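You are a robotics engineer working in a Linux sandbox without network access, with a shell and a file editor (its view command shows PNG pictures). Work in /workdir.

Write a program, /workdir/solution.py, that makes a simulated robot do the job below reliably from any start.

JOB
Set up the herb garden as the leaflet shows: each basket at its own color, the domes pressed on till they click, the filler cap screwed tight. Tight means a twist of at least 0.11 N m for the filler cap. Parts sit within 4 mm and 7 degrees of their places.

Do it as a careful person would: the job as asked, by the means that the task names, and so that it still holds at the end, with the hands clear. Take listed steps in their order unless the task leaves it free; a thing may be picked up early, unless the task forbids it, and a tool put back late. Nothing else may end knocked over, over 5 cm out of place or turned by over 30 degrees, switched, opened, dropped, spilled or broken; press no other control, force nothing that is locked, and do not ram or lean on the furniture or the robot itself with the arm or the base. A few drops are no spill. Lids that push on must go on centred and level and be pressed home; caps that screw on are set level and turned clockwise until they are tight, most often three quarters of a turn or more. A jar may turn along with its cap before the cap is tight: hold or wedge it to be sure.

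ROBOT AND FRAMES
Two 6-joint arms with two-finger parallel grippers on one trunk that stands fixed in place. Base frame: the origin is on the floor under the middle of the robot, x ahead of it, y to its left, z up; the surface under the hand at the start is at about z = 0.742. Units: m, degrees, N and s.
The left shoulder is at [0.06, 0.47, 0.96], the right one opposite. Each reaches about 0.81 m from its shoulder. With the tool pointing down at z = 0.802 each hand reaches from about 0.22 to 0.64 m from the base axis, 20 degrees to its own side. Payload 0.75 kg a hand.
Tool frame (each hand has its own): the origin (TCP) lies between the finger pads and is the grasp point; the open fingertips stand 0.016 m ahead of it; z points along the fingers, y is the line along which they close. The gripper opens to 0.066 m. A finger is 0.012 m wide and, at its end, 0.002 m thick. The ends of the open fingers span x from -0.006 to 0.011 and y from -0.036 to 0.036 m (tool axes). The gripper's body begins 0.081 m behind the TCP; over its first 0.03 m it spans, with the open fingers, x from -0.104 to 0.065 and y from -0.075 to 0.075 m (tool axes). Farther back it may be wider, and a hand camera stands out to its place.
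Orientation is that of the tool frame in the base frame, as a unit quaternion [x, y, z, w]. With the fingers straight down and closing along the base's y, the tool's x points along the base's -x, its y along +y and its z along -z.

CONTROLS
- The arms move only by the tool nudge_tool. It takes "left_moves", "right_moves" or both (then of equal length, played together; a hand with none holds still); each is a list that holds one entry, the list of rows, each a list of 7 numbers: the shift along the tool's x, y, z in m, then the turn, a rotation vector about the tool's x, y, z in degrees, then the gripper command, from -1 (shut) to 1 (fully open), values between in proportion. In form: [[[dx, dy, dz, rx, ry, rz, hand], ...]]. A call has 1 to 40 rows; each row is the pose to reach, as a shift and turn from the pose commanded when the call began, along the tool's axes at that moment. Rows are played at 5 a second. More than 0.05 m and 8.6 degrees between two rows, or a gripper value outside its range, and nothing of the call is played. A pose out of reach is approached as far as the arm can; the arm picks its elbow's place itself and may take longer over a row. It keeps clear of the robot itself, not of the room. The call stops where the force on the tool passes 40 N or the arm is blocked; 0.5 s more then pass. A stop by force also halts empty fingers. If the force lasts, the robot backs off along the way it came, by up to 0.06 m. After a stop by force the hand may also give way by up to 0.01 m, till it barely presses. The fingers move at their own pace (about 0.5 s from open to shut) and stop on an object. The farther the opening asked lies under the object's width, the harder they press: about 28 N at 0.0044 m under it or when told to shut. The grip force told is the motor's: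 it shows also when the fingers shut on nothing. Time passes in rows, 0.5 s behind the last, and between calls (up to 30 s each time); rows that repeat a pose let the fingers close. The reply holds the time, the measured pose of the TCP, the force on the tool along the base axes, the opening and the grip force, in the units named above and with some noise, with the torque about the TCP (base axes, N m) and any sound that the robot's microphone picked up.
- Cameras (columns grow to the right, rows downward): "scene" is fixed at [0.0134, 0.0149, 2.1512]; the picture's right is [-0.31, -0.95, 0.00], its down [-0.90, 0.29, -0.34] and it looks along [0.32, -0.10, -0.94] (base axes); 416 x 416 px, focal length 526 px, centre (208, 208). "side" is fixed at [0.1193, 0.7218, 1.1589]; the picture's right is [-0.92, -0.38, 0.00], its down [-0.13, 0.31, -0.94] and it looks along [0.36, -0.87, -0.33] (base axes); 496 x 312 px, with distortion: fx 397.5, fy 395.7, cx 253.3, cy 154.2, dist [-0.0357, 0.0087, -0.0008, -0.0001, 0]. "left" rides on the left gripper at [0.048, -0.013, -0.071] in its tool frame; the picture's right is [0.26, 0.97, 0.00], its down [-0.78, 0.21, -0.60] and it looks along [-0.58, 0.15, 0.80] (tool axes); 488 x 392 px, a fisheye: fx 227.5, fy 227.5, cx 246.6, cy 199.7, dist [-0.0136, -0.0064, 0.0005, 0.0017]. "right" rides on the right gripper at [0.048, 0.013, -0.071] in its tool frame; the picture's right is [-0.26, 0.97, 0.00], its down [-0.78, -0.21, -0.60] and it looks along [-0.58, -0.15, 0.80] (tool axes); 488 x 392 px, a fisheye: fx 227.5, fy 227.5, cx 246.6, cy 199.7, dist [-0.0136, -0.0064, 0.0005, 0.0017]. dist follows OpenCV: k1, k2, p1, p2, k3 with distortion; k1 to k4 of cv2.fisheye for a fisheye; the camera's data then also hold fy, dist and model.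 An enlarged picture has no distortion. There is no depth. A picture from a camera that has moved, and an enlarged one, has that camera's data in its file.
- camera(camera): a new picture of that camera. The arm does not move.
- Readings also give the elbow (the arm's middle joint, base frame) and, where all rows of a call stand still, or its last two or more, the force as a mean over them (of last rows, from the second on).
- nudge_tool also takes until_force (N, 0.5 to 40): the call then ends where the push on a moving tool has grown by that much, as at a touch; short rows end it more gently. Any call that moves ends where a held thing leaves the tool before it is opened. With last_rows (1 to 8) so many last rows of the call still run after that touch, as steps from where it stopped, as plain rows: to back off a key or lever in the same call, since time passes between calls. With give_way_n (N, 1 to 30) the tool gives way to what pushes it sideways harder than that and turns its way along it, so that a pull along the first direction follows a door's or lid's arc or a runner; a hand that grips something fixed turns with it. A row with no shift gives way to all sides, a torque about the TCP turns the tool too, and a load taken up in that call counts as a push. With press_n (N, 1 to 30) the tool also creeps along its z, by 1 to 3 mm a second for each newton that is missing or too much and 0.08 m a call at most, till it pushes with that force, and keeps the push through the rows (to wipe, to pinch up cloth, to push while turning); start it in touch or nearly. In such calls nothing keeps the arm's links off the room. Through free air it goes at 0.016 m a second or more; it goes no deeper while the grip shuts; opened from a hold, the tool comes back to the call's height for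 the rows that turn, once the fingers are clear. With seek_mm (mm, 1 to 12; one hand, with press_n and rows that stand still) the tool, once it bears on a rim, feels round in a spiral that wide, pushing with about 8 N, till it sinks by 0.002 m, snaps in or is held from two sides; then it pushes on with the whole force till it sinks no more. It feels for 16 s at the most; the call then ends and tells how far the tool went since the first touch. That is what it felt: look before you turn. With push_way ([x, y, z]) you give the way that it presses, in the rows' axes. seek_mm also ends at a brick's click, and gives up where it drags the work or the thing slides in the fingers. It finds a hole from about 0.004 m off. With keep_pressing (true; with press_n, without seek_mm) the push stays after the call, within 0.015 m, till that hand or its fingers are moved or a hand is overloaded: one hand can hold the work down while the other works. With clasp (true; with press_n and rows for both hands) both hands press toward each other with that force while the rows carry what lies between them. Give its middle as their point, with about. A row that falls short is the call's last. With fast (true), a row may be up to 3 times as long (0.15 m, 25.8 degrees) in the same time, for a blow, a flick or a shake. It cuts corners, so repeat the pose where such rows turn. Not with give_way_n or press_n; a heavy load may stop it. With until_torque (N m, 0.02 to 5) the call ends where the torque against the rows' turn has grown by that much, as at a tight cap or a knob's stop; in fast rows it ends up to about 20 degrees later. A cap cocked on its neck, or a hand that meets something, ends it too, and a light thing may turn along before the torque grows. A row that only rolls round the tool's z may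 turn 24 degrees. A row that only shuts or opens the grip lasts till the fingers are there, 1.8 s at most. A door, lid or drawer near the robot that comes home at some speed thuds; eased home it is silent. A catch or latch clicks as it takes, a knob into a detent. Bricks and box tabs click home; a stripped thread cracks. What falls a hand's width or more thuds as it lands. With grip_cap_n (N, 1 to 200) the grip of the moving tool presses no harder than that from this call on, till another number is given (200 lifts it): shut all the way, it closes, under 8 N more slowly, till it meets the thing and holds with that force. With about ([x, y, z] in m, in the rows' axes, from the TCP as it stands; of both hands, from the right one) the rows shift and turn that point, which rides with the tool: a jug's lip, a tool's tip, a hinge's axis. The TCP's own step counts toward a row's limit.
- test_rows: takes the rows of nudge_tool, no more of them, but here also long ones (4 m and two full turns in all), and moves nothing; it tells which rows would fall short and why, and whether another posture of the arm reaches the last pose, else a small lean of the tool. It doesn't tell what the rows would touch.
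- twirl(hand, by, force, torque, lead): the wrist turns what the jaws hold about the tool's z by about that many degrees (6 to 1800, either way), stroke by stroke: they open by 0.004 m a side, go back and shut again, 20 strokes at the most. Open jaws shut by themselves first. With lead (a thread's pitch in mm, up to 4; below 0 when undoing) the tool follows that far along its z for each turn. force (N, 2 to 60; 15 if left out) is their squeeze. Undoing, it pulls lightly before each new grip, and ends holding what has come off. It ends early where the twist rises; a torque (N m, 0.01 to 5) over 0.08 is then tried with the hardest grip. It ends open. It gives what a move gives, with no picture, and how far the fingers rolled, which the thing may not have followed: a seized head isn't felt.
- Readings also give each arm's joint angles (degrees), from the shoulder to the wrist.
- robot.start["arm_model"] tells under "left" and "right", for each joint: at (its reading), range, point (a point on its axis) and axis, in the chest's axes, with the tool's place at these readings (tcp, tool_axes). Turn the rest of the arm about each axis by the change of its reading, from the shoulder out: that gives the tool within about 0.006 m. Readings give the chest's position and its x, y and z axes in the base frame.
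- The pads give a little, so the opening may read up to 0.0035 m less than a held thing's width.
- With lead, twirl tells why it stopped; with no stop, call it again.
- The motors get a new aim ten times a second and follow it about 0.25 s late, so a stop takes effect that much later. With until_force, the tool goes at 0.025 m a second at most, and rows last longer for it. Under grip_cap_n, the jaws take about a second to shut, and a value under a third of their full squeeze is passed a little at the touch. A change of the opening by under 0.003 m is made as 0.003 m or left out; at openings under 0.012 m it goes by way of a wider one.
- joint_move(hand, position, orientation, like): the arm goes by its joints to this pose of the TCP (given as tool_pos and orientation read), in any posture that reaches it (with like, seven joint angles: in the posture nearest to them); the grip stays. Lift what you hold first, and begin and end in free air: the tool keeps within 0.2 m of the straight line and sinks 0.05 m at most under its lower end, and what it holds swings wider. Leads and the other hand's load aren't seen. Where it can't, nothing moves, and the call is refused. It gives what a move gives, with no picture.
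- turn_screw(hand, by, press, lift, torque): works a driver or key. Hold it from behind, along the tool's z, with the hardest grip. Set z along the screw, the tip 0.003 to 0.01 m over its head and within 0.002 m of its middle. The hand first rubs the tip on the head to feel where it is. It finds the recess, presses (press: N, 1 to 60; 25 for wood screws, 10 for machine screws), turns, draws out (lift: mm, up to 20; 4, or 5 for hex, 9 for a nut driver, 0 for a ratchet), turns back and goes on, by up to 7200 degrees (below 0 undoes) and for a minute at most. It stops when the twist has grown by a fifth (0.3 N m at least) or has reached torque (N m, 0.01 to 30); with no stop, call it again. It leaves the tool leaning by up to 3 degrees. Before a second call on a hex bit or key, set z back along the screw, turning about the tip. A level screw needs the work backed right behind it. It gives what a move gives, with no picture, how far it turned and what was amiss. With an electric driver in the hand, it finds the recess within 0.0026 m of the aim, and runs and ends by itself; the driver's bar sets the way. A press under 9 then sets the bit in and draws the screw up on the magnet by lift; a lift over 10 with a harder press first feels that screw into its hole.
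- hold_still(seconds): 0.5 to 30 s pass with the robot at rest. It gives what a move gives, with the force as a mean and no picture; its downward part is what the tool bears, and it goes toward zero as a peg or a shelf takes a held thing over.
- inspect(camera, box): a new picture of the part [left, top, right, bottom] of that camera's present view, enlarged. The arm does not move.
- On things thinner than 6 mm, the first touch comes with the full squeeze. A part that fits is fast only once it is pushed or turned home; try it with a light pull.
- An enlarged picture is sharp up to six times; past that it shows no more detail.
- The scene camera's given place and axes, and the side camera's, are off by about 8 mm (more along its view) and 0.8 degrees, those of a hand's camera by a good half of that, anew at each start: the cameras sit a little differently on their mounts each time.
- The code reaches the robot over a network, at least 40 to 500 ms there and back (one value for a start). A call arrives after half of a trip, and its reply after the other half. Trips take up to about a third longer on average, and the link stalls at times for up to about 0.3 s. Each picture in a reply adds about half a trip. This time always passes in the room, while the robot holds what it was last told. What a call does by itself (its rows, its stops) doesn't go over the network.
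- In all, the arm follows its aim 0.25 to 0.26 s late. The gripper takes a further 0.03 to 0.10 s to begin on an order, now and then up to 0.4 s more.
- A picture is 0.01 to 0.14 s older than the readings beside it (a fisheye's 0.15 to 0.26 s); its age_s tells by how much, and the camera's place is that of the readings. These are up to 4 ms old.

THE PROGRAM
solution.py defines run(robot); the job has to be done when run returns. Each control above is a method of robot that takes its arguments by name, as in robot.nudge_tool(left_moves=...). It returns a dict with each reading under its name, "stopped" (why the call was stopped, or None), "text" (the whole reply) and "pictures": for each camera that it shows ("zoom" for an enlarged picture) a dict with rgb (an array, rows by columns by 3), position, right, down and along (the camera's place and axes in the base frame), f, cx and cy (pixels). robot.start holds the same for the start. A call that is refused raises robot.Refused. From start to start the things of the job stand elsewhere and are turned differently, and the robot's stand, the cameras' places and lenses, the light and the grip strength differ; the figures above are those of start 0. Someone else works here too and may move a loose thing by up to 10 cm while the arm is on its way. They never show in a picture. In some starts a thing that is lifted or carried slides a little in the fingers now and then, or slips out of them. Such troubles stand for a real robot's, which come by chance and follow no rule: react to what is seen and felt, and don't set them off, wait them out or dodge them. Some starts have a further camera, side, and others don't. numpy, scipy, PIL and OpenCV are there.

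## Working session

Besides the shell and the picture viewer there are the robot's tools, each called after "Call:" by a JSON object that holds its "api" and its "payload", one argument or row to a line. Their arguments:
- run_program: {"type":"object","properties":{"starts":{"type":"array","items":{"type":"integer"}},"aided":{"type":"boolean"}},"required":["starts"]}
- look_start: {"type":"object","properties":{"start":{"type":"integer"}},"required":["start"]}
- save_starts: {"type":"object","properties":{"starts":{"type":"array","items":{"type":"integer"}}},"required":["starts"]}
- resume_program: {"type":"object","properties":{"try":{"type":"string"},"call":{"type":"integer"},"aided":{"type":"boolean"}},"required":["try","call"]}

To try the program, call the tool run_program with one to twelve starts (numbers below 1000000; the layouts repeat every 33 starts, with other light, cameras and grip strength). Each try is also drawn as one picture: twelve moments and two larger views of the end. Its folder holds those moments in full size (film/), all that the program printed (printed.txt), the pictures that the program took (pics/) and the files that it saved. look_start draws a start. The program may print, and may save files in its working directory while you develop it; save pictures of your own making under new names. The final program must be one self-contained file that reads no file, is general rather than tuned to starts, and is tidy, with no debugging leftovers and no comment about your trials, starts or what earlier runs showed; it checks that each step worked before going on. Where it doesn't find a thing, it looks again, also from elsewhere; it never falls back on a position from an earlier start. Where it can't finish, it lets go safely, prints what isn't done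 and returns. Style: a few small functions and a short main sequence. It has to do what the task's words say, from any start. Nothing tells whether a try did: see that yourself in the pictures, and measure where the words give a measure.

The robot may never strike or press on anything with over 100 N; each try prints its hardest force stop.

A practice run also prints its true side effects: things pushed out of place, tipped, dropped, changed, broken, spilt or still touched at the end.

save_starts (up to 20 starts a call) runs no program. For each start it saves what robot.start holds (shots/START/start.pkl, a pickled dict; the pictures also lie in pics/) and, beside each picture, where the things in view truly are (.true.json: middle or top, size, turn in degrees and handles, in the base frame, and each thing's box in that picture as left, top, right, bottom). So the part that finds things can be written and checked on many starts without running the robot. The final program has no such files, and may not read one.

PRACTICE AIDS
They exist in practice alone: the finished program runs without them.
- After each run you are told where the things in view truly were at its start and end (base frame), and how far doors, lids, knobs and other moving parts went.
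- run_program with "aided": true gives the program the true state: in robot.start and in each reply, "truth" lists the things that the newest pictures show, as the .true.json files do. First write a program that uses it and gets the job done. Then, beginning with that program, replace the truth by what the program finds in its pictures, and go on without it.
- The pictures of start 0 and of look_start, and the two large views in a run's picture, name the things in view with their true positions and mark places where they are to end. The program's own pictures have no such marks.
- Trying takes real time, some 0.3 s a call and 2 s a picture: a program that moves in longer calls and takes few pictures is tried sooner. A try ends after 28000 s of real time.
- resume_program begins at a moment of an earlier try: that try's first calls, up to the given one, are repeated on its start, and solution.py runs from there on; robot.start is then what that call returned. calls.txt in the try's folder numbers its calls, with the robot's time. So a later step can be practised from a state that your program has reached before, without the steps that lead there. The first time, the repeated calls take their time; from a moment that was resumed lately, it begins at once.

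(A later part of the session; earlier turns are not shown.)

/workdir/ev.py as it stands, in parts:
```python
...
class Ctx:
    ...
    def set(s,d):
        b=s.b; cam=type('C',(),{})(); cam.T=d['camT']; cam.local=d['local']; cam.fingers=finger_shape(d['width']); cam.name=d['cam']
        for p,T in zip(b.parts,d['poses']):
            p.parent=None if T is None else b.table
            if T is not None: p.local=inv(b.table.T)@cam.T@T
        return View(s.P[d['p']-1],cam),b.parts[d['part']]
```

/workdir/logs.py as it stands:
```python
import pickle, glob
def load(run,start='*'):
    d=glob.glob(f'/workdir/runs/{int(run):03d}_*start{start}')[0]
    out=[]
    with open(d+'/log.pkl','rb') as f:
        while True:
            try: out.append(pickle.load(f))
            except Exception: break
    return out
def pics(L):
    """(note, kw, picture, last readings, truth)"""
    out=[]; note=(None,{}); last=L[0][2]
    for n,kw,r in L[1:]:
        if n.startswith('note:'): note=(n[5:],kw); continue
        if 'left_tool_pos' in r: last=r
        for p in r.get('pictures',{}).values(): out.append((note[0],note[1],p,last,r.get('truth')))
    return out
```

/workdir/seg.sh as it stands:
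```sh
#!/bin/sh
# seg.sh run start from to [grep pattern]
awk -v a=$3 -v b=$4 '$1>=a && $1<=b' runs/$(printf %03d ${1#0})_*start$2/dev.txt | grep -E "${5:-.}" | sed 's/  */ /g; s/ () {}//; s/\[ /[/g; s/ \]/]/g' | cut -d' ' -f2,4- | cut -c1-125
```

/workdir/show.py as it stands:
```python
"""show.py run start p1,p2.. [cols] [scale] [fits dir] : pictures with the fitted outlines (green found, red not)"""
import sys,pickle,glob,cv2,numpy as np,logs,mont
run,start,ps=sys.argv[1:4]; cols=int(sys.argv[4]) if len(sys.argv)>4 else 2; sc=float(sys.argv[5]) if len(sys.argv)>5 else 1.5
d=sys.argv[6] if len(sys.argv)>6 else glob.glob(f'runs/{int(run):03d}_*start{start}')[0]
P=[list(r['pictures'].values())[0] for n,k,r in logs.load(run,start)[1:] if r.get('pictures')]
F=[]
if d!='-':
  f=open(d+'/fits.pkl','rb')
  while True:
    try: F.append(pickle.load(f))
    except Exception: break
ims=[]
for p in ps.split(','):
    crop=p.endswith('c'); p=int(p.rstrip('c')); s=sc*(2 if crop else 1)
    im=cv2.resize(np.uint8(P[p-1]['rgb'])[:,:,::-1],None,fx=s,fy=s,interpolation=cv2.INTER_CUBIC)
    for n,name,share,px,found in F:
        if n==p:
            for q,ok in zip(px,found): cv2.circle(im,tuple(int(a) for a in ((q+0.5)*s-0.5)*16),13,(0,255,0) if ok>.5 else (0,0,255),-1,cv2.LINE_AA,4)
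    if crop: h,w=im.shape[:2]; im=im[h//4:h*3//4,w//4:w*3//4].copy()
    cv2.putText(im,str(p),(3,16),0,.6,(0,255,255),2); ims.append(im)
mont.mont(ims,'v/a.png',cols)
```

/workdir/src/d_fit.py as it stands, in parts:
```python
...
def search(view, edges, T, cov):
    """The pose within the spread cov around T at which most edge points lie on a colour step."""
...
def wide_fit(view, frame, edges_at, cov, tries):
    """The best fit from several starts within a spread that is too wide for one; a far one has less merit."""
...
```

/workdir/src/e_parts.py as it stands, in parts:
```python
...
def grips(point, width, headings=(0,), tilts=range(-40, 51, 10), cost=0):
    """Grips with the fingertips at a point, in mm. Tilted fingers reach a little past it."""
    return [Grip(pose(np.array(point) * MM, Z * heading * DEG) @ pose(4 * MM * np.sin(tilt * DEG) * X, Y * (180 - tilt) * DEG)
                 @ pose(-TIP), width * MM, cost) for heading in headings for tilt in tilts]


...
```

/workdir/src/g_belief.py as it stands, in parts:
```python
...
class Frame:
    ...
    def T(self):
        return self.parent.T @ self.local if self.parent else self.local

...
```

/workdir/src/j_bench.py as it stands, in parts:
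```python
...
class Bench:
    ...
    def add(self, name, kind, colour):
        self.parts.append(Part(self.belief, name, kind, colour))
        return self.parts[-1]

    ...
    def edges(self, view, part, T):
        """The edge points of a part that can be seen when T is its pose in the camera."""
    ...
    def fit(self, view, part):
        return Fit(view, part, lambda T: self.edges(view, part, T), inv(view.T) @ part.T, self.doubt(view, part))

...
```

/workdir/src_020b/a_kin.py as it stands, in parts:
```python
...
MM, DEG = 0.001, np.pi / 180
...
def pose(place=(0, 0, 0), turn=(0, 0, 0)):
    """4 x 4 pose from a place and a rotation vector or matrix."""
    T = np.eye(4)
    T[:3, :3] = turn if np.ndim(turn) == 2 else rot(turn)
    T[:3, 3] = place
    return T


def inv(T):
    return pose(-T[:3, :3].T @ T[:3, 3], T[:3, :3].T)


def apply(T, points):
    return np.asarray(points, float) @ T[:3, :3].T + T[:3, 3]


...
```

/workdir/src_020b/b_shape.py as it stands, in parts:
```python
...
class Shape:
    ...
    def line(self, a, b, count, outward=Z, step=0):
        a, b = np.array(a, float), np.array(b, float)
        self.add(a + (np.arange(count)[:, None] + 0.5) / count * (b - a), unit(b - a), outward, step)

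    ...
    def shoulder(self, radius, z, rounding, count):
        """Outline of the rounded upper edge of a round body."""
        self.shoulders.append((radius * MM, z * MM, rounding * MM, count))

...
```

```bash
cd /workdir && cat > jumps.py <<'E'
import sys,glob,re
import numpy as np
# accepted-looking jumps of given parts
names=sys.argv[2].split(','); lim=float(sys.argv[3]) if len(sys.argv)>3 else 1.5
for d in sorted(glob.glob('runs/%03d_*'%int(sys.argv[1]))):
  for l in open(d+'/dev.txt'):
    m=re.search(r'p(\d+) +fit (\w+) (.*?) (\d\.\d\d) (\d+) m (\S+) \[(.*)\]',l)
    if m and m[3] in names and (int(m[1])>18 or int(sys.argv[1])>21):
        v=np.array(m[7].split(),float)
        if np.abs(v).max()>lim: print(d[-2:],'p'+m[1],m[2],m[3],m[4],m[5],m[6],v.tolist())
E
python3 jumps.py 24 post | head -40; python3 jumps.py 25 tank 1.2 | head
```

```text
55 p8 left post 0.88 81 1.61 [0.6, -3.0, 1.5, -1.1, -0.2, -2.0]
55 p29 right post 1.00 32 0.12 [-3.2, 0.4, 2.4, 0.9, 5.8, 2.4]
55 p35 right post 1.00 28 0.07 [-3.5, 0.6, -0.8, -1.4, 5.8, 3.4]
55 p36 left post 0.95 79 1.66 [0.1, 0.4, 0.9, 1.0, 0.2, -1.7]
55 p40 left post 0.91 80 1.68 [-0.0, -0.1, 0.4, 0.2, 2.8, 0.2]
55 p41 right post 0.90 31 0.34 [6.5, -0.6, 1.1, 1.5, -8.6, 0.2]
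55 p42 left post 0.96 81 1.74 [0.1, -1.0, -0.3, -2.9, -4.3, -0.5]
55 p65 right post 0.95 33 0.32 [1.5, 1.7, 0.7, -1.8, 1.5, 0.6]
55 p66 left post 0.91 82 1.67 [-0.3, -1.6, -0.5, 1.4, -1.1, -0.6]
55 p100 left post 0.95 49 1.66 [-0.5, -0.2, 2.1, 0.1, 1.4, -0.7]
55 p119 right post 1.00 42 0.26 [-2.3, -0.5, -1.0, 3.8, 6.0, -0.3]
55 p140 left post 0.96 80 1.76 [0.1, 0.5, 1.3, -1.0, -4.5, -0.3]
55 p147 right post 0.93 35 0.23 [1.5, 1.6, -0.1, -1.7, 1.5, 1.6]
55 p148 left post 0.93 80 1.72 [-0.2, -1.8, -0.3, 1.6, -1.4, -1.0]
55 p152 left post 0.94 47 1.60 [1.0, 0.4, -2.3, -0.5, 0.6, -1.0]
58 p10 left tank 0.92 86 1.44 [0.1, 1.2, 1.3, -0.0, -0.1, 0.2]
58 p11 left tank 0.95 28 1.22 [-0.1, -4.6, -0.1, -0.0, -0.1, -0.0]
58 p31 left tank 0.93 26 1.18 [-3.3, 2.6, -0.4, 0.1, -0.5, -0.6]
58 p75 left tank 0.88 26 1.21 [0.0, -2.0, -0.1, -0.0, -0.1, 0.0]
58 p76 right tank 0.69 120 1.56 [0.1, 1.3, 0.1, -0.2, 0.2, 0.5]
```

```bash
cd /workdir && python3 shw.py 3 1.2 24:55:29,41,42 25:58:11,31,75; python3 jumps.py 21 tank,deck,post 2.5 | wc -l;  python3 jumps.py 21 tank 2 | head -40
```

```text
115
54 p66 left tank 0.85 56 1.44 [3.5, 0.2, -0.3, -0.3, 0.0, 0.3]
54 p67 right tank 1.00 28 1.04 [-2.7, -0.1, 0.2, 0.1, 0.1, 0.2]
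54 p100 right tank 1.00 63 1.59 [1.2, -3.5, -0.0, -0.0, 0.1, -1.1]
54 p206 right tank 0.92 46 1.08 [2.9, -1.3, -0.3, 0.1, -0.2, 0.5]
54 p244 left tank 0.96 26 1.06 [3.3, -1.1, 0.4, -0.1, 0.1, 0.8]
54 p245 left tank 0.97 27 0.99 [2.1, 1.7, 0.1, 0.2, -0.2, -0.9]
55 p93 right tank 1.00 33 1.36 [0.3, 2.1, 0.0, 0.0, 0.0, 0.3]
55 p254 left tank 1.00 26 1.18 [0.0, 2.1, -0.4, 0.2, 0.1, -0.2]
55 p259 right tank 0.98 81 1.62 [-2.1, -0.5, -0.1, -0.2, -0.1, -0.2]
55 p305 right tank 0.74 28 0.66 [3.0, -2.2, 0.0, -0.1, -0.0, -0.2]
55 p307 right tank 0.90 41 1.10 [-2.7, 1.9, 0.1, -0.1, 0.0, -0.1]
55 p394 right tank 0.88 36 1.16 [-1.9, 2.8, -0.2, 0.1, 0.0, 0.6]
55 p489 right tank 0.78 45 1.08 [-0.2, -2.6, -0.0, 0.0, -0.0, -0.3]
57 p223 left tank 0.94 33 1.15 [-2.0, 2.3, -0.4, 0.0, 0.1, 0.5]
57 p370 right tank 0.93 38 1.18 [-3.0, 0.1, -0.0, 0.0, -0.0, -0.0]
58 p41 right tank 0.79 119 1.57 [-2.6, -0.3, -0.1, -0.0, 0.2, -0.8]
58 p116 scene tank 0.99 207 1.93 [-0.9, -7.8, 0.1, -0.1, 0.1, 3.0]
58 p134 right tank 0.81 124 1.68 [-2.4, -1.0, -0.1, -0.1, -0.1, -0.3]
58 p139 left tank 0.82 28 1.09 [-0.0, -3.0, 0.0, 0.0, 0.1, 0.0]
58 p140 right tank 0.76 124 1.62 [-1.4, 3.0, -0.4, 0.0, 0.0, -0.3]
58 p151 left tank 0.86 34 1.31 [0.0, -2.2, -0.1, 0.0, 0.0, 0.1]
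58 p155 left tank 0.89 30 0.95 [1.4, 2.1, 0.3, -0.0, 0.1, 0.1]
58 p197 right tank 0.85 78 1.43 [2.2, -1.2, -0.2, 0.1, -0.0, -0.2]
59 p186 right tank 1.00 42 0.99 [-0.4, 2.2, 0.3, 0.2, 0.0, 0.1]
60 p31 left tank 0.71 164 1.67 [-2.9, 1.9, -1.5, 0.0, 0.3, 0.9]
60 p32 right tank 0.77 50 1.35 [2.9, -0.7, 0.0, -0.1, 0.2, -0.2]
60 p558 right tank 0.93 42 1.03 [-4.1, 2.4, -0.1, -0.2, 0.2, 0.1]
61 p21 right tank 0.72 139 1.03 [3.6, -3.0, 0.1, -0.0, 0.1, 1.5]
61 p22 right tank 0.83 70 1.37 [-4.5, 4.5, 0.3, 0.4, -0.0, -1.6]
61 p25 right tank 0.87 45 1.40 [4.2, -2.6, -0.1, 0.3, -0.2, 0.2]
61 p26 right tank 0.89 77 1.58 [-4.0, 2.6, -0.1, -0.1, 0.1, -0.0]
61 p42 left tank 1.00 27 1.34 [-2.3, 1.3, 0.3, -0.1, 0.2, -0.9]
61 p45 right tank 0.94 31 0.91 [-2.6, -4.1, 0.5, -0.1, 0.1, -0.9]
61 p46 right tank 0.74 40 1.36 [1.9, 2.4, -0.4, 0.3, -0.1, -0.2]
61 p165 left tank 0.88 68 0.99 [-2.4, -1.2, 0.7, 0.3, 0.1, 1.4]
61 p243 left tank 0.84 26 1.19 [4.1, -0.9, -0.7, -0.5, -0.2, 2.1]
61 p249 left tank 0.90 29 1.27 [1.4, -3.9, -0.2, -0.1, -0.1, 0.1]
```

View /workdir/v/a.png

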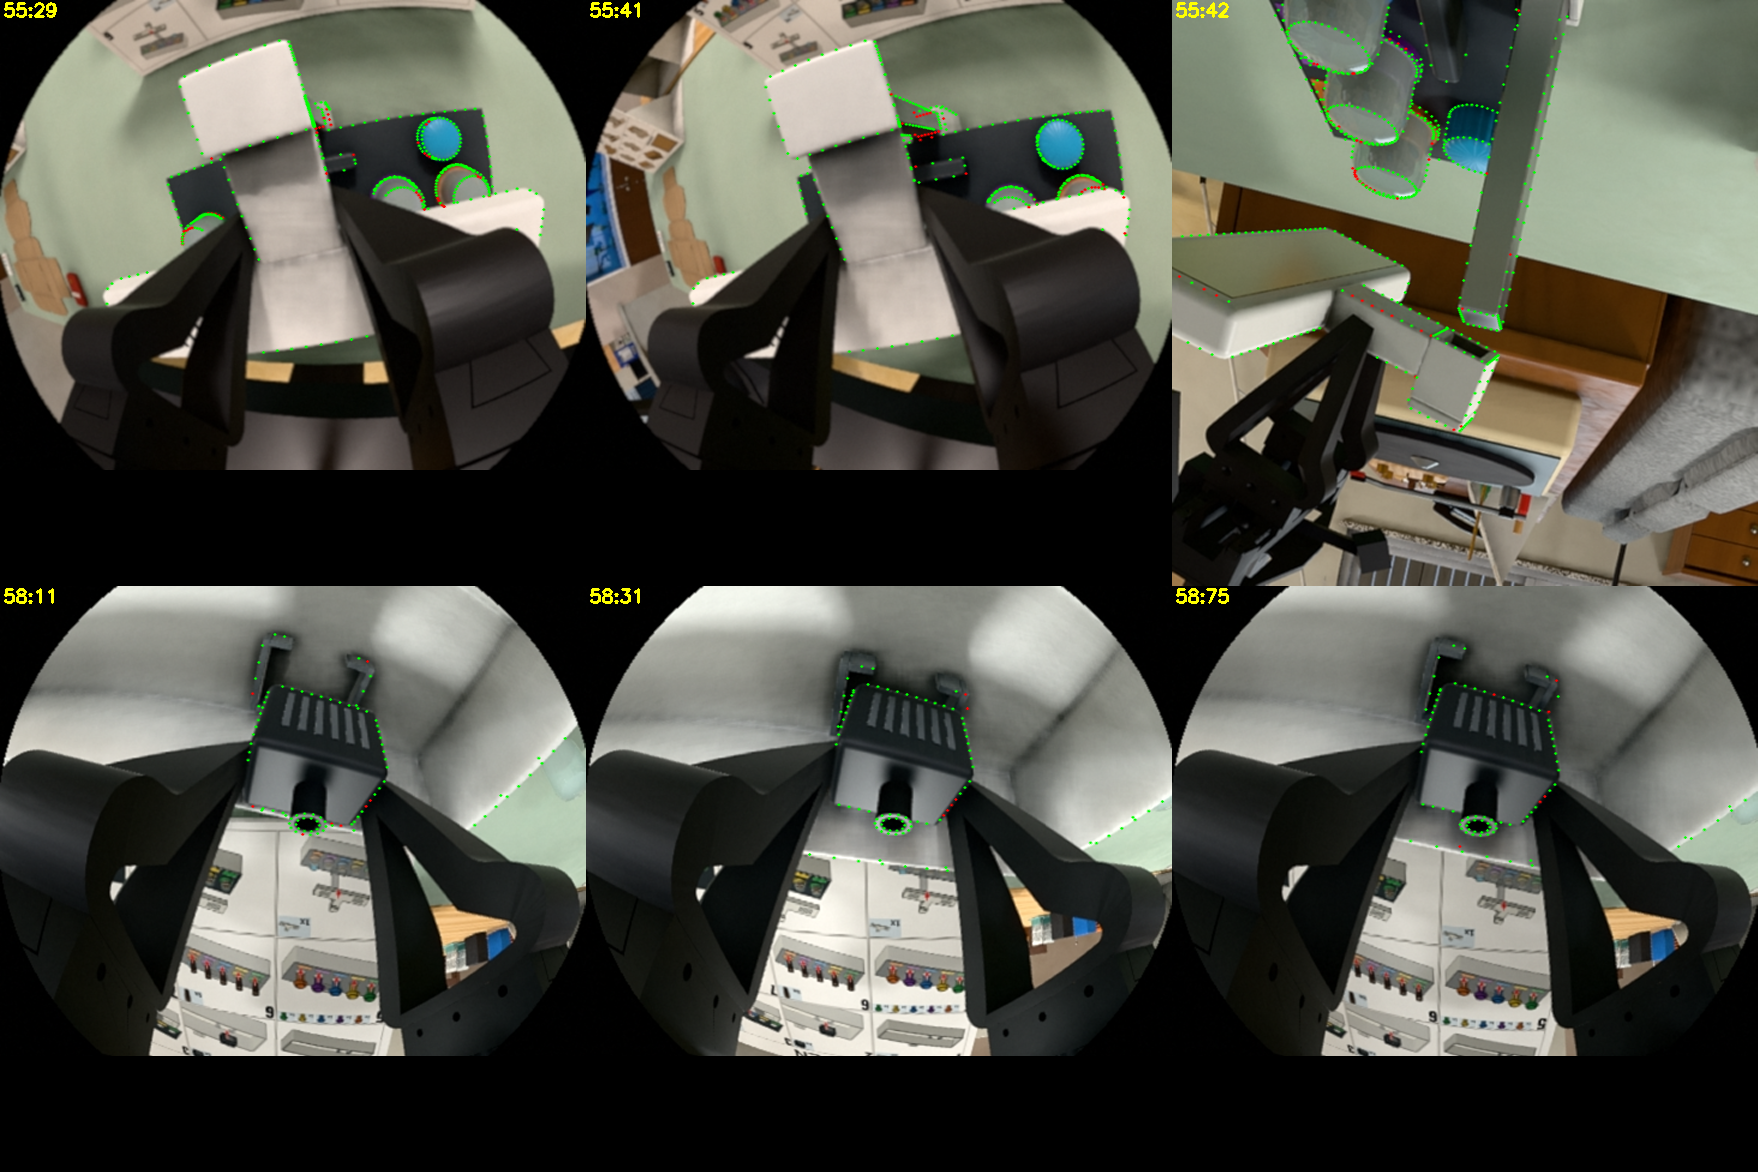

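```bash
cd /workdir && cat ev.py bed.py | head -120
```

```text
"""offline access to dumped observations"""
from mock import *
import logs
class Ctx:
    def __init__(s,run,start):
        L=logs.load(run,start); s.P=[list(r['pictures'].values())[0] for n,k,r in L[1:] if r.get('pictures')]
        R=type('R',(),{})(); R.start=L[0][2]; s.b=Bench(R); s.O=[]
        f=open(glob.glob(f'/workdir/runs/{run:03d}_*start{start}/obs.pkl')[0],'rb')
        while True:
            try: s.O.append(pickle.load(f))
            except Exception: break
    def set(s,d):
        b=s.b; cam=type('C',(),{})(); cam.T=d['camT']; cam.local=d['local']; cam.fingers=finger_shape(d['width']); cam.name=d['cam']
        for p,T in zip(b.parts,d['poses']):
            p.parent=None if T is None else b.table
            if T is not None: p.local=inv(b.table.T)@cam.T@T
        return View(s.P[d['p']-1],cam),b.parts[d['part']]
"""offline test of observe() under slides"""
from ev import *
def cases(run,starts,per=40):
    out=[]; rng=np.random.default_rng(1)
    for st in starts:
        c=Ctx(run,st); G={}
        for d in c.O:
            T=d['poses'][d['part']]
            if not d['ok'] or T is None or d['cam']=='scene' or np.linalg.norm(T[:3,3])>.2 or c.P[d['p']-1].get('model')!='fisheye': continue
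            if st==50 and 40<d['p']<142: continue
            cat='held' if d['held'] else 'table' if d['jolt'][2,2]<1e-7 or 'post' in d['name'] and (d['camT']@T)[2,3]<.77 else 'seat'
            if d['name'] in('tank','leaflet'): continue
            G.setdefault((cat,d['name'].split()[-1]),[]).append(d)
        for k,L in G.items():
            for i in rng.permutation(len(L))[:4 if k[0]=='held' else 2]:
                d=dict(L[i]); pic=dict(c.P[d['p']-1]); d.update(cat=k[0],kind=k[1],pic=pic,tag=f"{st}:{d['p']}"); out.append(d)
        del c
    return out
if __name__=='__main__' and len(sys.argv)>1:
    C=cases(20,range(46,54)); pickle.dump(C,open('/tmp/cases.pkl','wb')); print(len(C))
def bed(part=0,of=1,slides=True):
    C=[d for d in pickle.load(open('/tmp/cases.pkl','rb')) if d['cat'] in os.environ.get('CAT','held table seat')][part::of]; c=Ctx(20,49); b=c.b; R=[]
    for i,d in enumerate(C):
        c.P={d['p']-1:d['pic']}; v,p=c.set(d); rng=np.random.default_rng(d['p'])
        T=np.float64(d['poses'][d['part']]); u,s,w=np.linalg.svd(T[:3,:3]); T[:3,:3]=u@w
        b.squash=lambda part: pose()
        if d['held'] and p.kind.soft:
            across=(d['local']@T)[1,:3]; sh=np.clip(1-(d['width']+.7)*MM/p.kind.grips[0].width,0,.25); b.squash=lambda part: pose(turn=np.eye(3)-sh*np.outer(across,across))
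        b.doubt=lambda v,p: d['doubt']; got=[]
        b.accept=lambda fit,least=.55: (got.append(fit),fit.share>least)[1]
        holder=type('H',(),{})(); holder.parent=1
        if d['held']: holder.T=v.T@inv(d['local']); p.parent=holder
        elif d['cat']=='seat': p.parent=b.tank
        else: p.parent=b.table
        def run(G):
            p.local=inv(p.parent.T)@v.T@G; ok=b.observe(v,p); return ok,got[-1]
        ok,f=run(T)
        if f.count<30: continue
        row=dict(tag=d['tag'],cat=d['cat'],kind=d['kind'],share=f.share,ok=ok,res=[]); T=f.T; W=v.T@T
        row['move']=np.linalg.norm(apply(T,p.kind.feet)-apply(d['poses'][d['part']],p.kind.feet),axis=1).max()/MM
        for size in ((3,6,10) if d['held'] else (6,12,25) if d['cat']=='table' else (4,8,15)) if slides else ():
            if d['held']:
                tool=holder.T; way=-Z+tool[:3,1]*tool[2,1]; way=unit(way+.4*rng.standard_normal()*tool[:3,0]); A=tool@pose(TIP)
                G=pose(-way*size*MM)@A@pose(turn=Y*rng.standard_normal()*size*.6*DEG)@inv(A)@W
            else: G=pose(size*MM*unit(np.r_[rng.standard_normal(2),0 if d['cat']=='table' else -2*rng.random()]))@W
            ok,g=run(inv(v.T)@G); pts=p.kind.feet if d['held'] else f.middle[None]
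            e=np.linalg.norm(apply(g.T,pts)-apply(T,pts),axis=1).max()/MM
            row['res'].append(1 if not ok else 0 if e<2.5 else 2); row.setdefault('e',[]).append((round(e,1),round(g.share,2)))
        R.append(row)
    return R
def report(R):
    for cat in ('held','table','seat'):
        for k in sorted({r['kind'] for r in R}):
            L=[r for r in R if r['cat']==cat and r['kind']==k]
            if L:
                res=np.array([r['res'] for r in L]); sh=[r['share'] for r in L]
                print(f"{cat:5} {k:6} n{len(L):3} share min {min(sh):.2f} med {np.median(sh):.2f} notok {sum(not r['ok'] for r in L)} | "+' | '.join('%2d %2d %2d'%tuple(np.bincount(x,minlength=3)) for x in res.T))
    res=np.array([r['res'] for r in R]); print('TOTAL good/rejected/false',np.bincount(res.flatten().astype(int),minlength=3))
def both():
    import multiprocessing as mp
    with mp.Pool(2) as P: return sum(P.starmap(bed,[(0,2),(1,2)]),[])
```

```bash
cd /workdir && cat > t.py <<'E'
from ev import *
import re
def one(run,st):
    c=Ctx(run,st); b=c.b; big=set(); out=[]
    for l in open(glob.glob(f'runs/{run:03d}_start{st}/dev.txt')[0]):
        m=re.search(r'p(\d+) +fit (\w+) (.*?) (\d\.\d\d) (\d+) m (\S+) \[(.*)\]',l)
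        if m and np.abs(np.array(m[7].split(),float)).max()>1.3: big.add((int(m[1]),m[3]))
    for a in b.arms: a.shoulder.local=pose((5,5,5))
    for d in c.O:
        if (d['p'],d['name']) not in big or d['p']>330: continue
        v,p=c.set(d); T=d['guess']; p.parent=b.table; p.local=inv(b.table.T)@v.T@T
        b.squash=lambda part: pose()
        if d['held'] and p.kind.soft:
            across=(d['local']@T)[1,:3]; sh=np.clip(1-(d['width']+.7)*MM/p.kind.grips[0].width,0,.25); b.squash=lambda part: pose(turn=np.eye(3)-sh*np.outer(across,across))
        b.doubt=lambda v,p: d['doubt']
        cat='held' if d['held'] else 'table' if d['jolt'][2,2]<1e-7 or 'post' in d['name'] and (d['camT']@T)[2,3]<.77 else 'seat'
        f=b.fit(v,p)
        if f.count>25 and f.share<.96:
            o=wide_fit(v,p,lambda T:b.edges(v,p,T),d['doubt']+d['jolt'],10)
            if o.count>25 and o.share>.71 and o.merit>f.merit+.03:
                out.append((cat,d['name'].split()[-1],st,d['p'],f.count,f.share,f.merit,o.share,o.merit,np.linalg.norm(apply(o.T,o.middle)-apply(f.T,o.middle))/MM,np.linalg.norm(T[:3,3])))
    return out
if __name__=='__main__':
    import multiprocessing as mp
    with mp.Pool(2) as P: R=sum(P.starmap(one,[(21,s) for s in (54,55,57,58,59,60,61)],1),[])
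    pickle.dump(R,open('/tmp/jumps.pkl','wb'))
    import collections; print(collections.Counter(r[:2] for r in R))
E
time python3 t.py; cat > t2.py <<'E'
import pickle,numpy as np
from PIL import Image,ImageDraw
R=pickle.load(open('/tmp/jumps.pkl','rb'))
im=Image.new('RGB',(1600,900),'white'); D=ImageDraw.Draw(im)
col=dict(tank='red',deck='black',basket='orange',sponge='brown',dome='cyan',post='gray',lamp='green',cap='blue',pump='purple')
for i,cat in enumerate(('held','table','seat','tank')):
    x0=(i%2)*800+30; y0=(i//2)*450+420; D.text((x0,y0-410),cat,fill='black')
    for m in (0,.5,1,1.5,2): D.line((x0+m*330,y0,x0+m*330,y0-400),fill='#ddd'); D.text((x0+m*330,y0+5),str(m),fill='black')
    for g in (0,.1,.2,.4,.6,.8): D.line((x0,y0-g*450,x0+740,y0-g*450),fill='#ddd'); D.text((x0-25,y0-g*450),str(g),fill='black')
    for r in R:
        if (r[1]=='tank')==(cat=='tank') and (r[0]==cat or cat=='tank'):
            x,y=x0+r[8]*330,y0-min(r[8]-r[6],.88)*450; s=1+min(r[9],12)*.7; D.ellipse((x-s,y-s,x+s,y+s),outline=col[r[1]])
im.save('v/a.png')
E
python3 t2.py
```

```text
Counter({('seat', 'dome'): 119, ('seat', 'basket'): 108, ('seat', 'cap'): 51, ('held', 'post'): 42, ('seat', 'deck'): 29, ('table', 'tank'): 26, ('seat', 'post'): 14, ('held', 'dome'): 13, ('seat', 'sponge'): 12, ('table', 'dome'): 6, ('table', 'pump'): 5, ('table', 'sponge'): 4, ('held', 'cap'): 3, ('table', 'basket'): 3, ('table', 'leaflet'): 2, ('held', 'basket'): 2, ('held', 'pump'): 2})
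real	1m53.058s
user	2m52.912s
sys	0m3.470s
Traceback (most recent call last):
  File "/workdir/t2.py", line 12, in <module>
    x,y=x0+r[8]*330,y0-min(r[8]-r[6],.88)*450; s=1+min(r[9],12)*.7; D.ellipse((x-s,y-s,x+s,y+s),outline=col[r[1]])
                                                                                                        ~~~^^^^^^
KeyError: 'leaflet'
```

View /workdir/v/a.png

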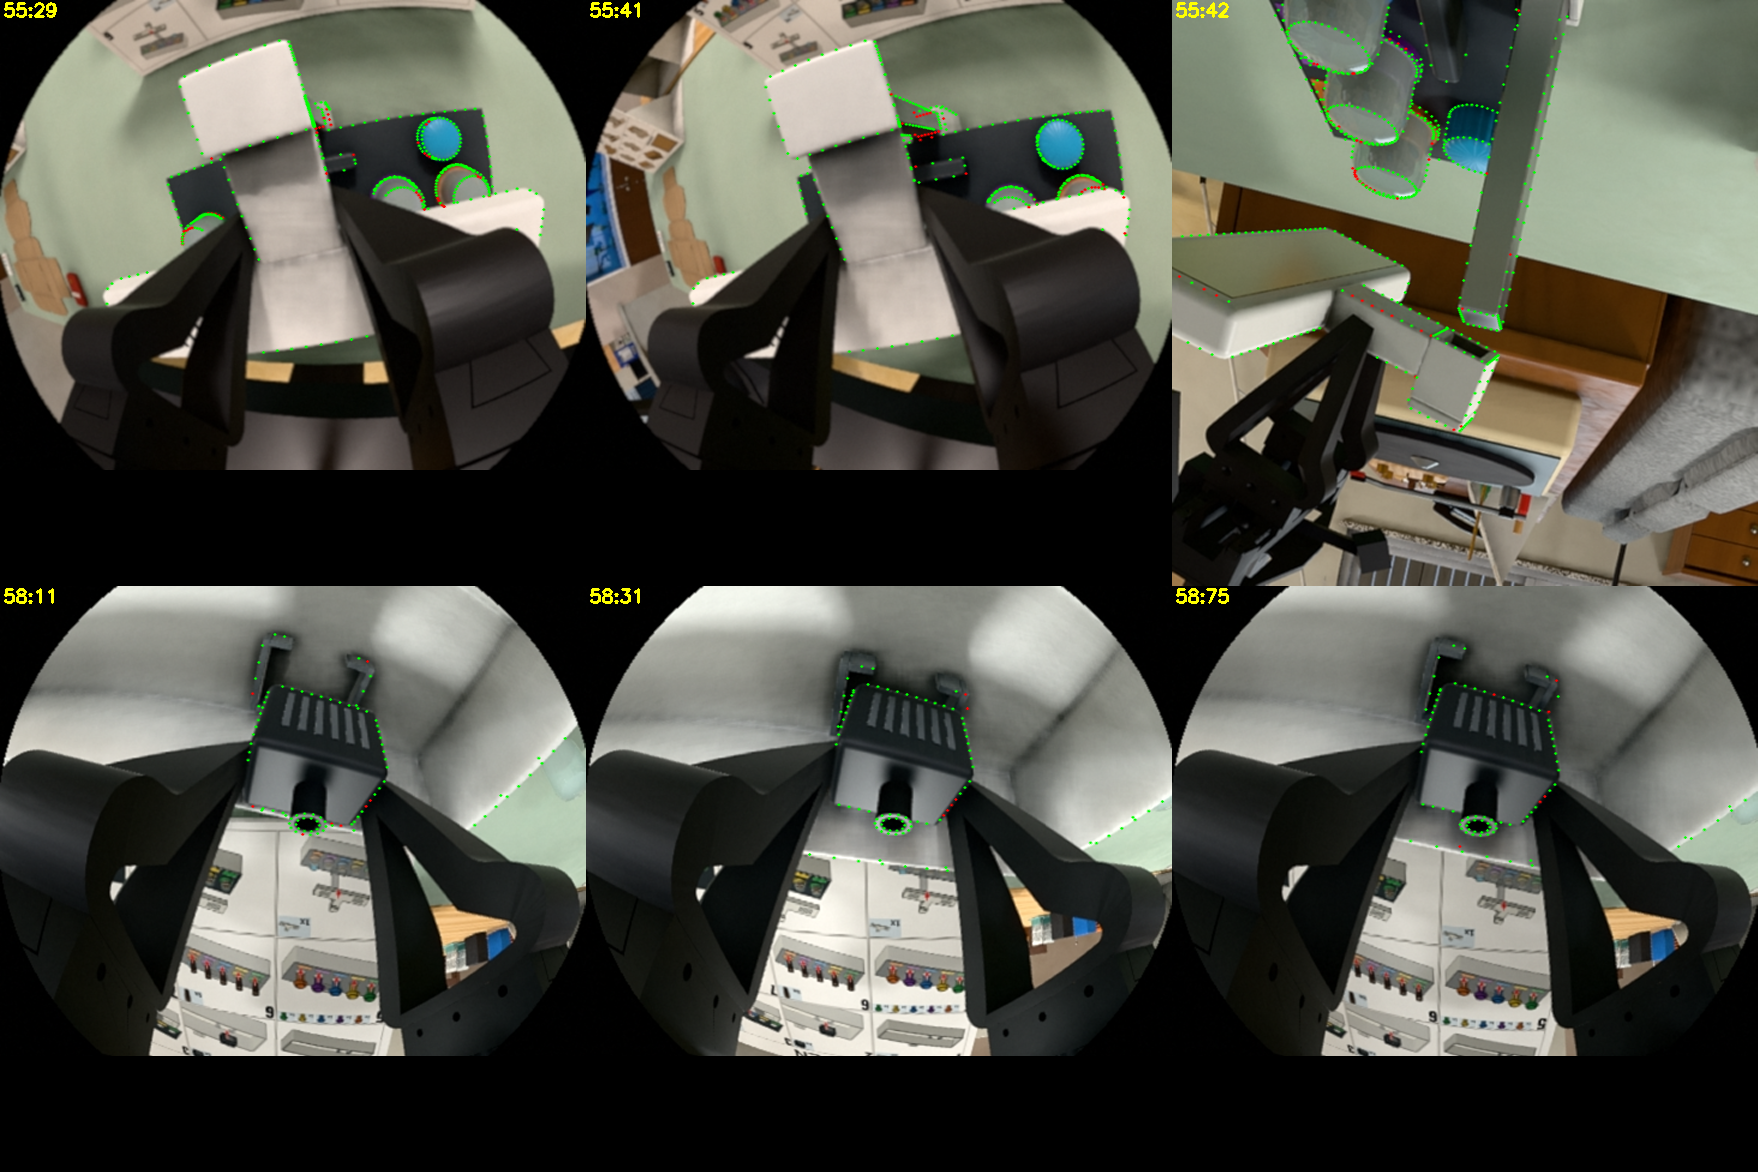

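```bash
cd /workdir && sed -i "s/col\[r\[1\]\]/col.get(r[1],'pink')/" t2.py && python3 t2.py && echo ok
```

```text
ok
```

View /workdir/v/a.png

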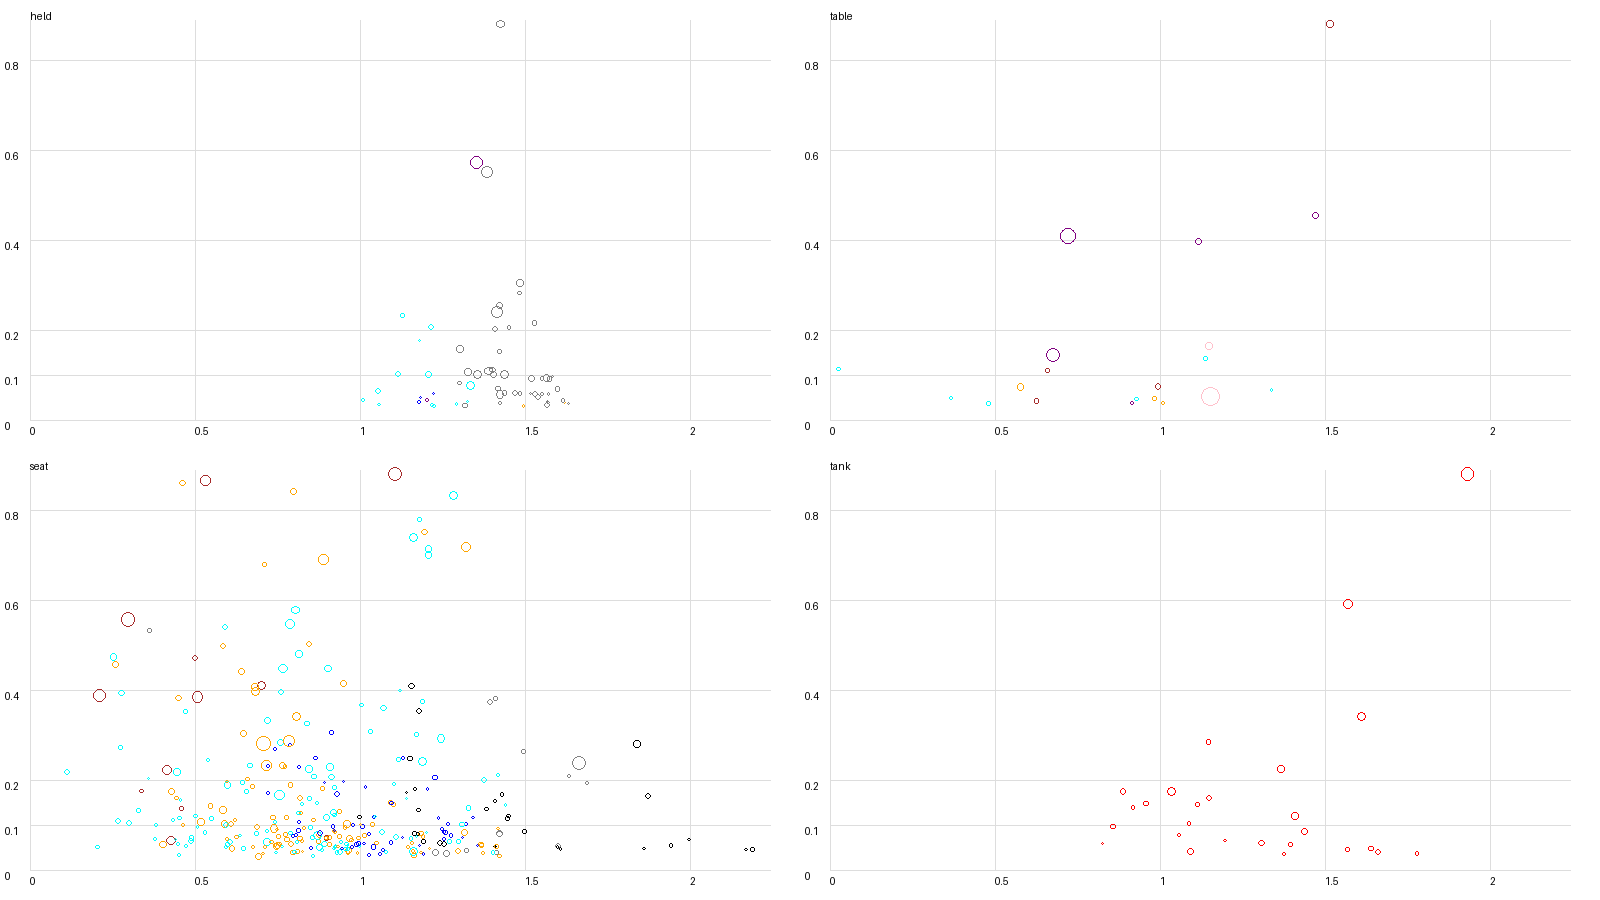

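```bash
cd /workdir && python3 - <<'E'
import pickle,numpy as np
R=pickle.load(open('/tmp/jumps.pkl','rb'))
for r in R:
    if r[:2]==('held','post'): print(r[2],r[3],r[4],*np.round(r[5:],2),end=' | ')
E
echo; ./seg.sh 21 54 700 718 "post"; python3 shw.py 3 1.2 21:54:288,289,290,291,292,293
```

```text
54 290 73 0.96 1.6 0.94 1.63 0.06 0.11 | 54 291 60 0.91 1.48 0.93 1.57 1.99 0.39 | 54 292 73 0.95 1.53 0.93 1.57 0.14 0.11 | 54 302 68 0.92 1.57 0.98 1.61 0.98 0.11 | 55 275 66 0.84 1.31 0.86 1.53 1.75 0.11 | 55 284 51 0.62 0.83 0.97 1.38 6.55 0.39 | 55 285 74 0.88 1.46 0.94 1.55 1.27 0.11 | 55 289 74 0.87 1.49 0.92 1.55 0.63 0.11 | 55 290 59 0.85 1.25 0.89 1.45 1.07 0.38 | 55 291 74 0.89 1.51 0.93 1.57 0.4 0.11 | 55 296 49 0.77 1.38 0.94 1.44 1.86 0.39 | 55 297 64 0.93 1.47 0.95 1.56 3.1 0.11 | 55 298 50 0.78 1.27 0.94 1.42 1.74 0.39 | 55 299 62 0.95 1.47 0.94 1.53 2.32 0.11 | 55 300 49 0.71 1.21 0.76 1.41 2.26 0.39 | 57 244 79 0.88 1.43 0.98 1.52 2.81 0.11 | 57 264 59 0.94 1.53 0.98 1.57 0.26 0.11 | 57 265 48 0.72 1.18 0.92 1.49 3.6 0.39 | 57 267 51 0.78 1.17 0.91 1.42 2.71 0.39 | 59 226 99 0.96 1.42 0.94 1.48 1.08 0.11 | 59 230 51 0.7 1.2 0.9 1.48 1.0 0.39 | 59 231 106 0.87 1.39 0.89 1.42 0.7 0.11 | 59 232 59 0.34 0.43 0.85 1.43 4.22 0.38 | 59 238 49 0.82 1.41 0.85 1.47 2.13 0.39 | 59 243 80 0.93 1.49 0.88 1.58 0.32 0.11 | 59 246 48 0.77 1.35 0.84 1.42 1.68 0.4 | 60 229 51 0.95 1.49 0.97 1.54 2.04 0.39 | 60 237 63 0.86 1.53 0.89 1.57 2.18 0.39 | 60 242 85 0.88 1.46 0.87 1.52 0.25 0.11 | 60 245 49 0.89 1.53 0.95 1.6 1.69 0.4 | 61 243 54 0.91 1.3 0.85 1.4 2.85 0.4 | 61 245 60 0.7 1.29 0.86 1.4 2.57 0.38 | 61 247 61 0.68 1.28 0.9 1.39 3.79 0.39 | 61 249 60 0.64 1.26 0.94 1.36 3.86 0.39 | 61 251 47 0.8 1.22 0.81 1.33 3.33 0.4 | 61 252 79 0.86 1.37 0.94 1.42 4.08 0.1 | 61 253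 56 0.64 1.18 0.85 1.42 6.13 0.4 | 61 257 61 0.83 1.33 0.95 1.44 4.27 0.4 | 61 258 63 0.88 1.29 0.88 1.4 1.07 0.11 | 61 259 47 0.78 1.15 0.81 1.3 3.3 0.4 | 61 261 48 0.82 1.29 0.86 1.32 1.8 0.4 | 61 263 48 0.76 1.22 0.86 1.3 1.17 0.4 | 
700 p283 fit right post 0.91 78 m 1.65 [0.3 0.8 0.5 0.1 -0.3 1.8]
702 p284 fit right post 0.97 74 m 1.63 [-0.1 0.1 0.1 0.2 -0.3 -2.2]
705 p286 fit right post 0.95 73 m 1.66 [0. -0. 0. 0. -0.1 -0.5]
706 p287 fit left post 0.97 53 m 1.32 [0.3 -1.1 0.2 0.3 -0. 0.9]
708 p288 fit right post 0.97 73 m 1.58 [0.1 0.1 -0.1 -0.1 -0.1 -0.1]
709 p289 fit left post 0.96 57 m 1.60 [0. -0.5 0. 0.2 0. 0.5]
711 p290 fit right post 0.94 74 m 1.63 [0. 0.1 -0.1 -0.1 -0.1 -1.5]
712 p291 fit left post 0.95 57 m 1.57 [-0.3 -0.3 0.9 0.1 2.2 2.3]
714 p292 fit right post 0.94 72 m 1.58 [0.9 -0.4 -0.8 -0.4 -2.2 1.1]
715 p293 fit left post 0.93 57 m 1.59 [-0.1 0.3 0. 0.4 0.1 -0.2]
717 p294 fit right post 0.89 72 m 1.57 [-0.1 0.1 0.1 0.1 0.1 0.3]
718 p295 fit left post 0.99 58 m 1.46 [0.3 -1. 0.4 -0.1 -0.2 0.1]
```

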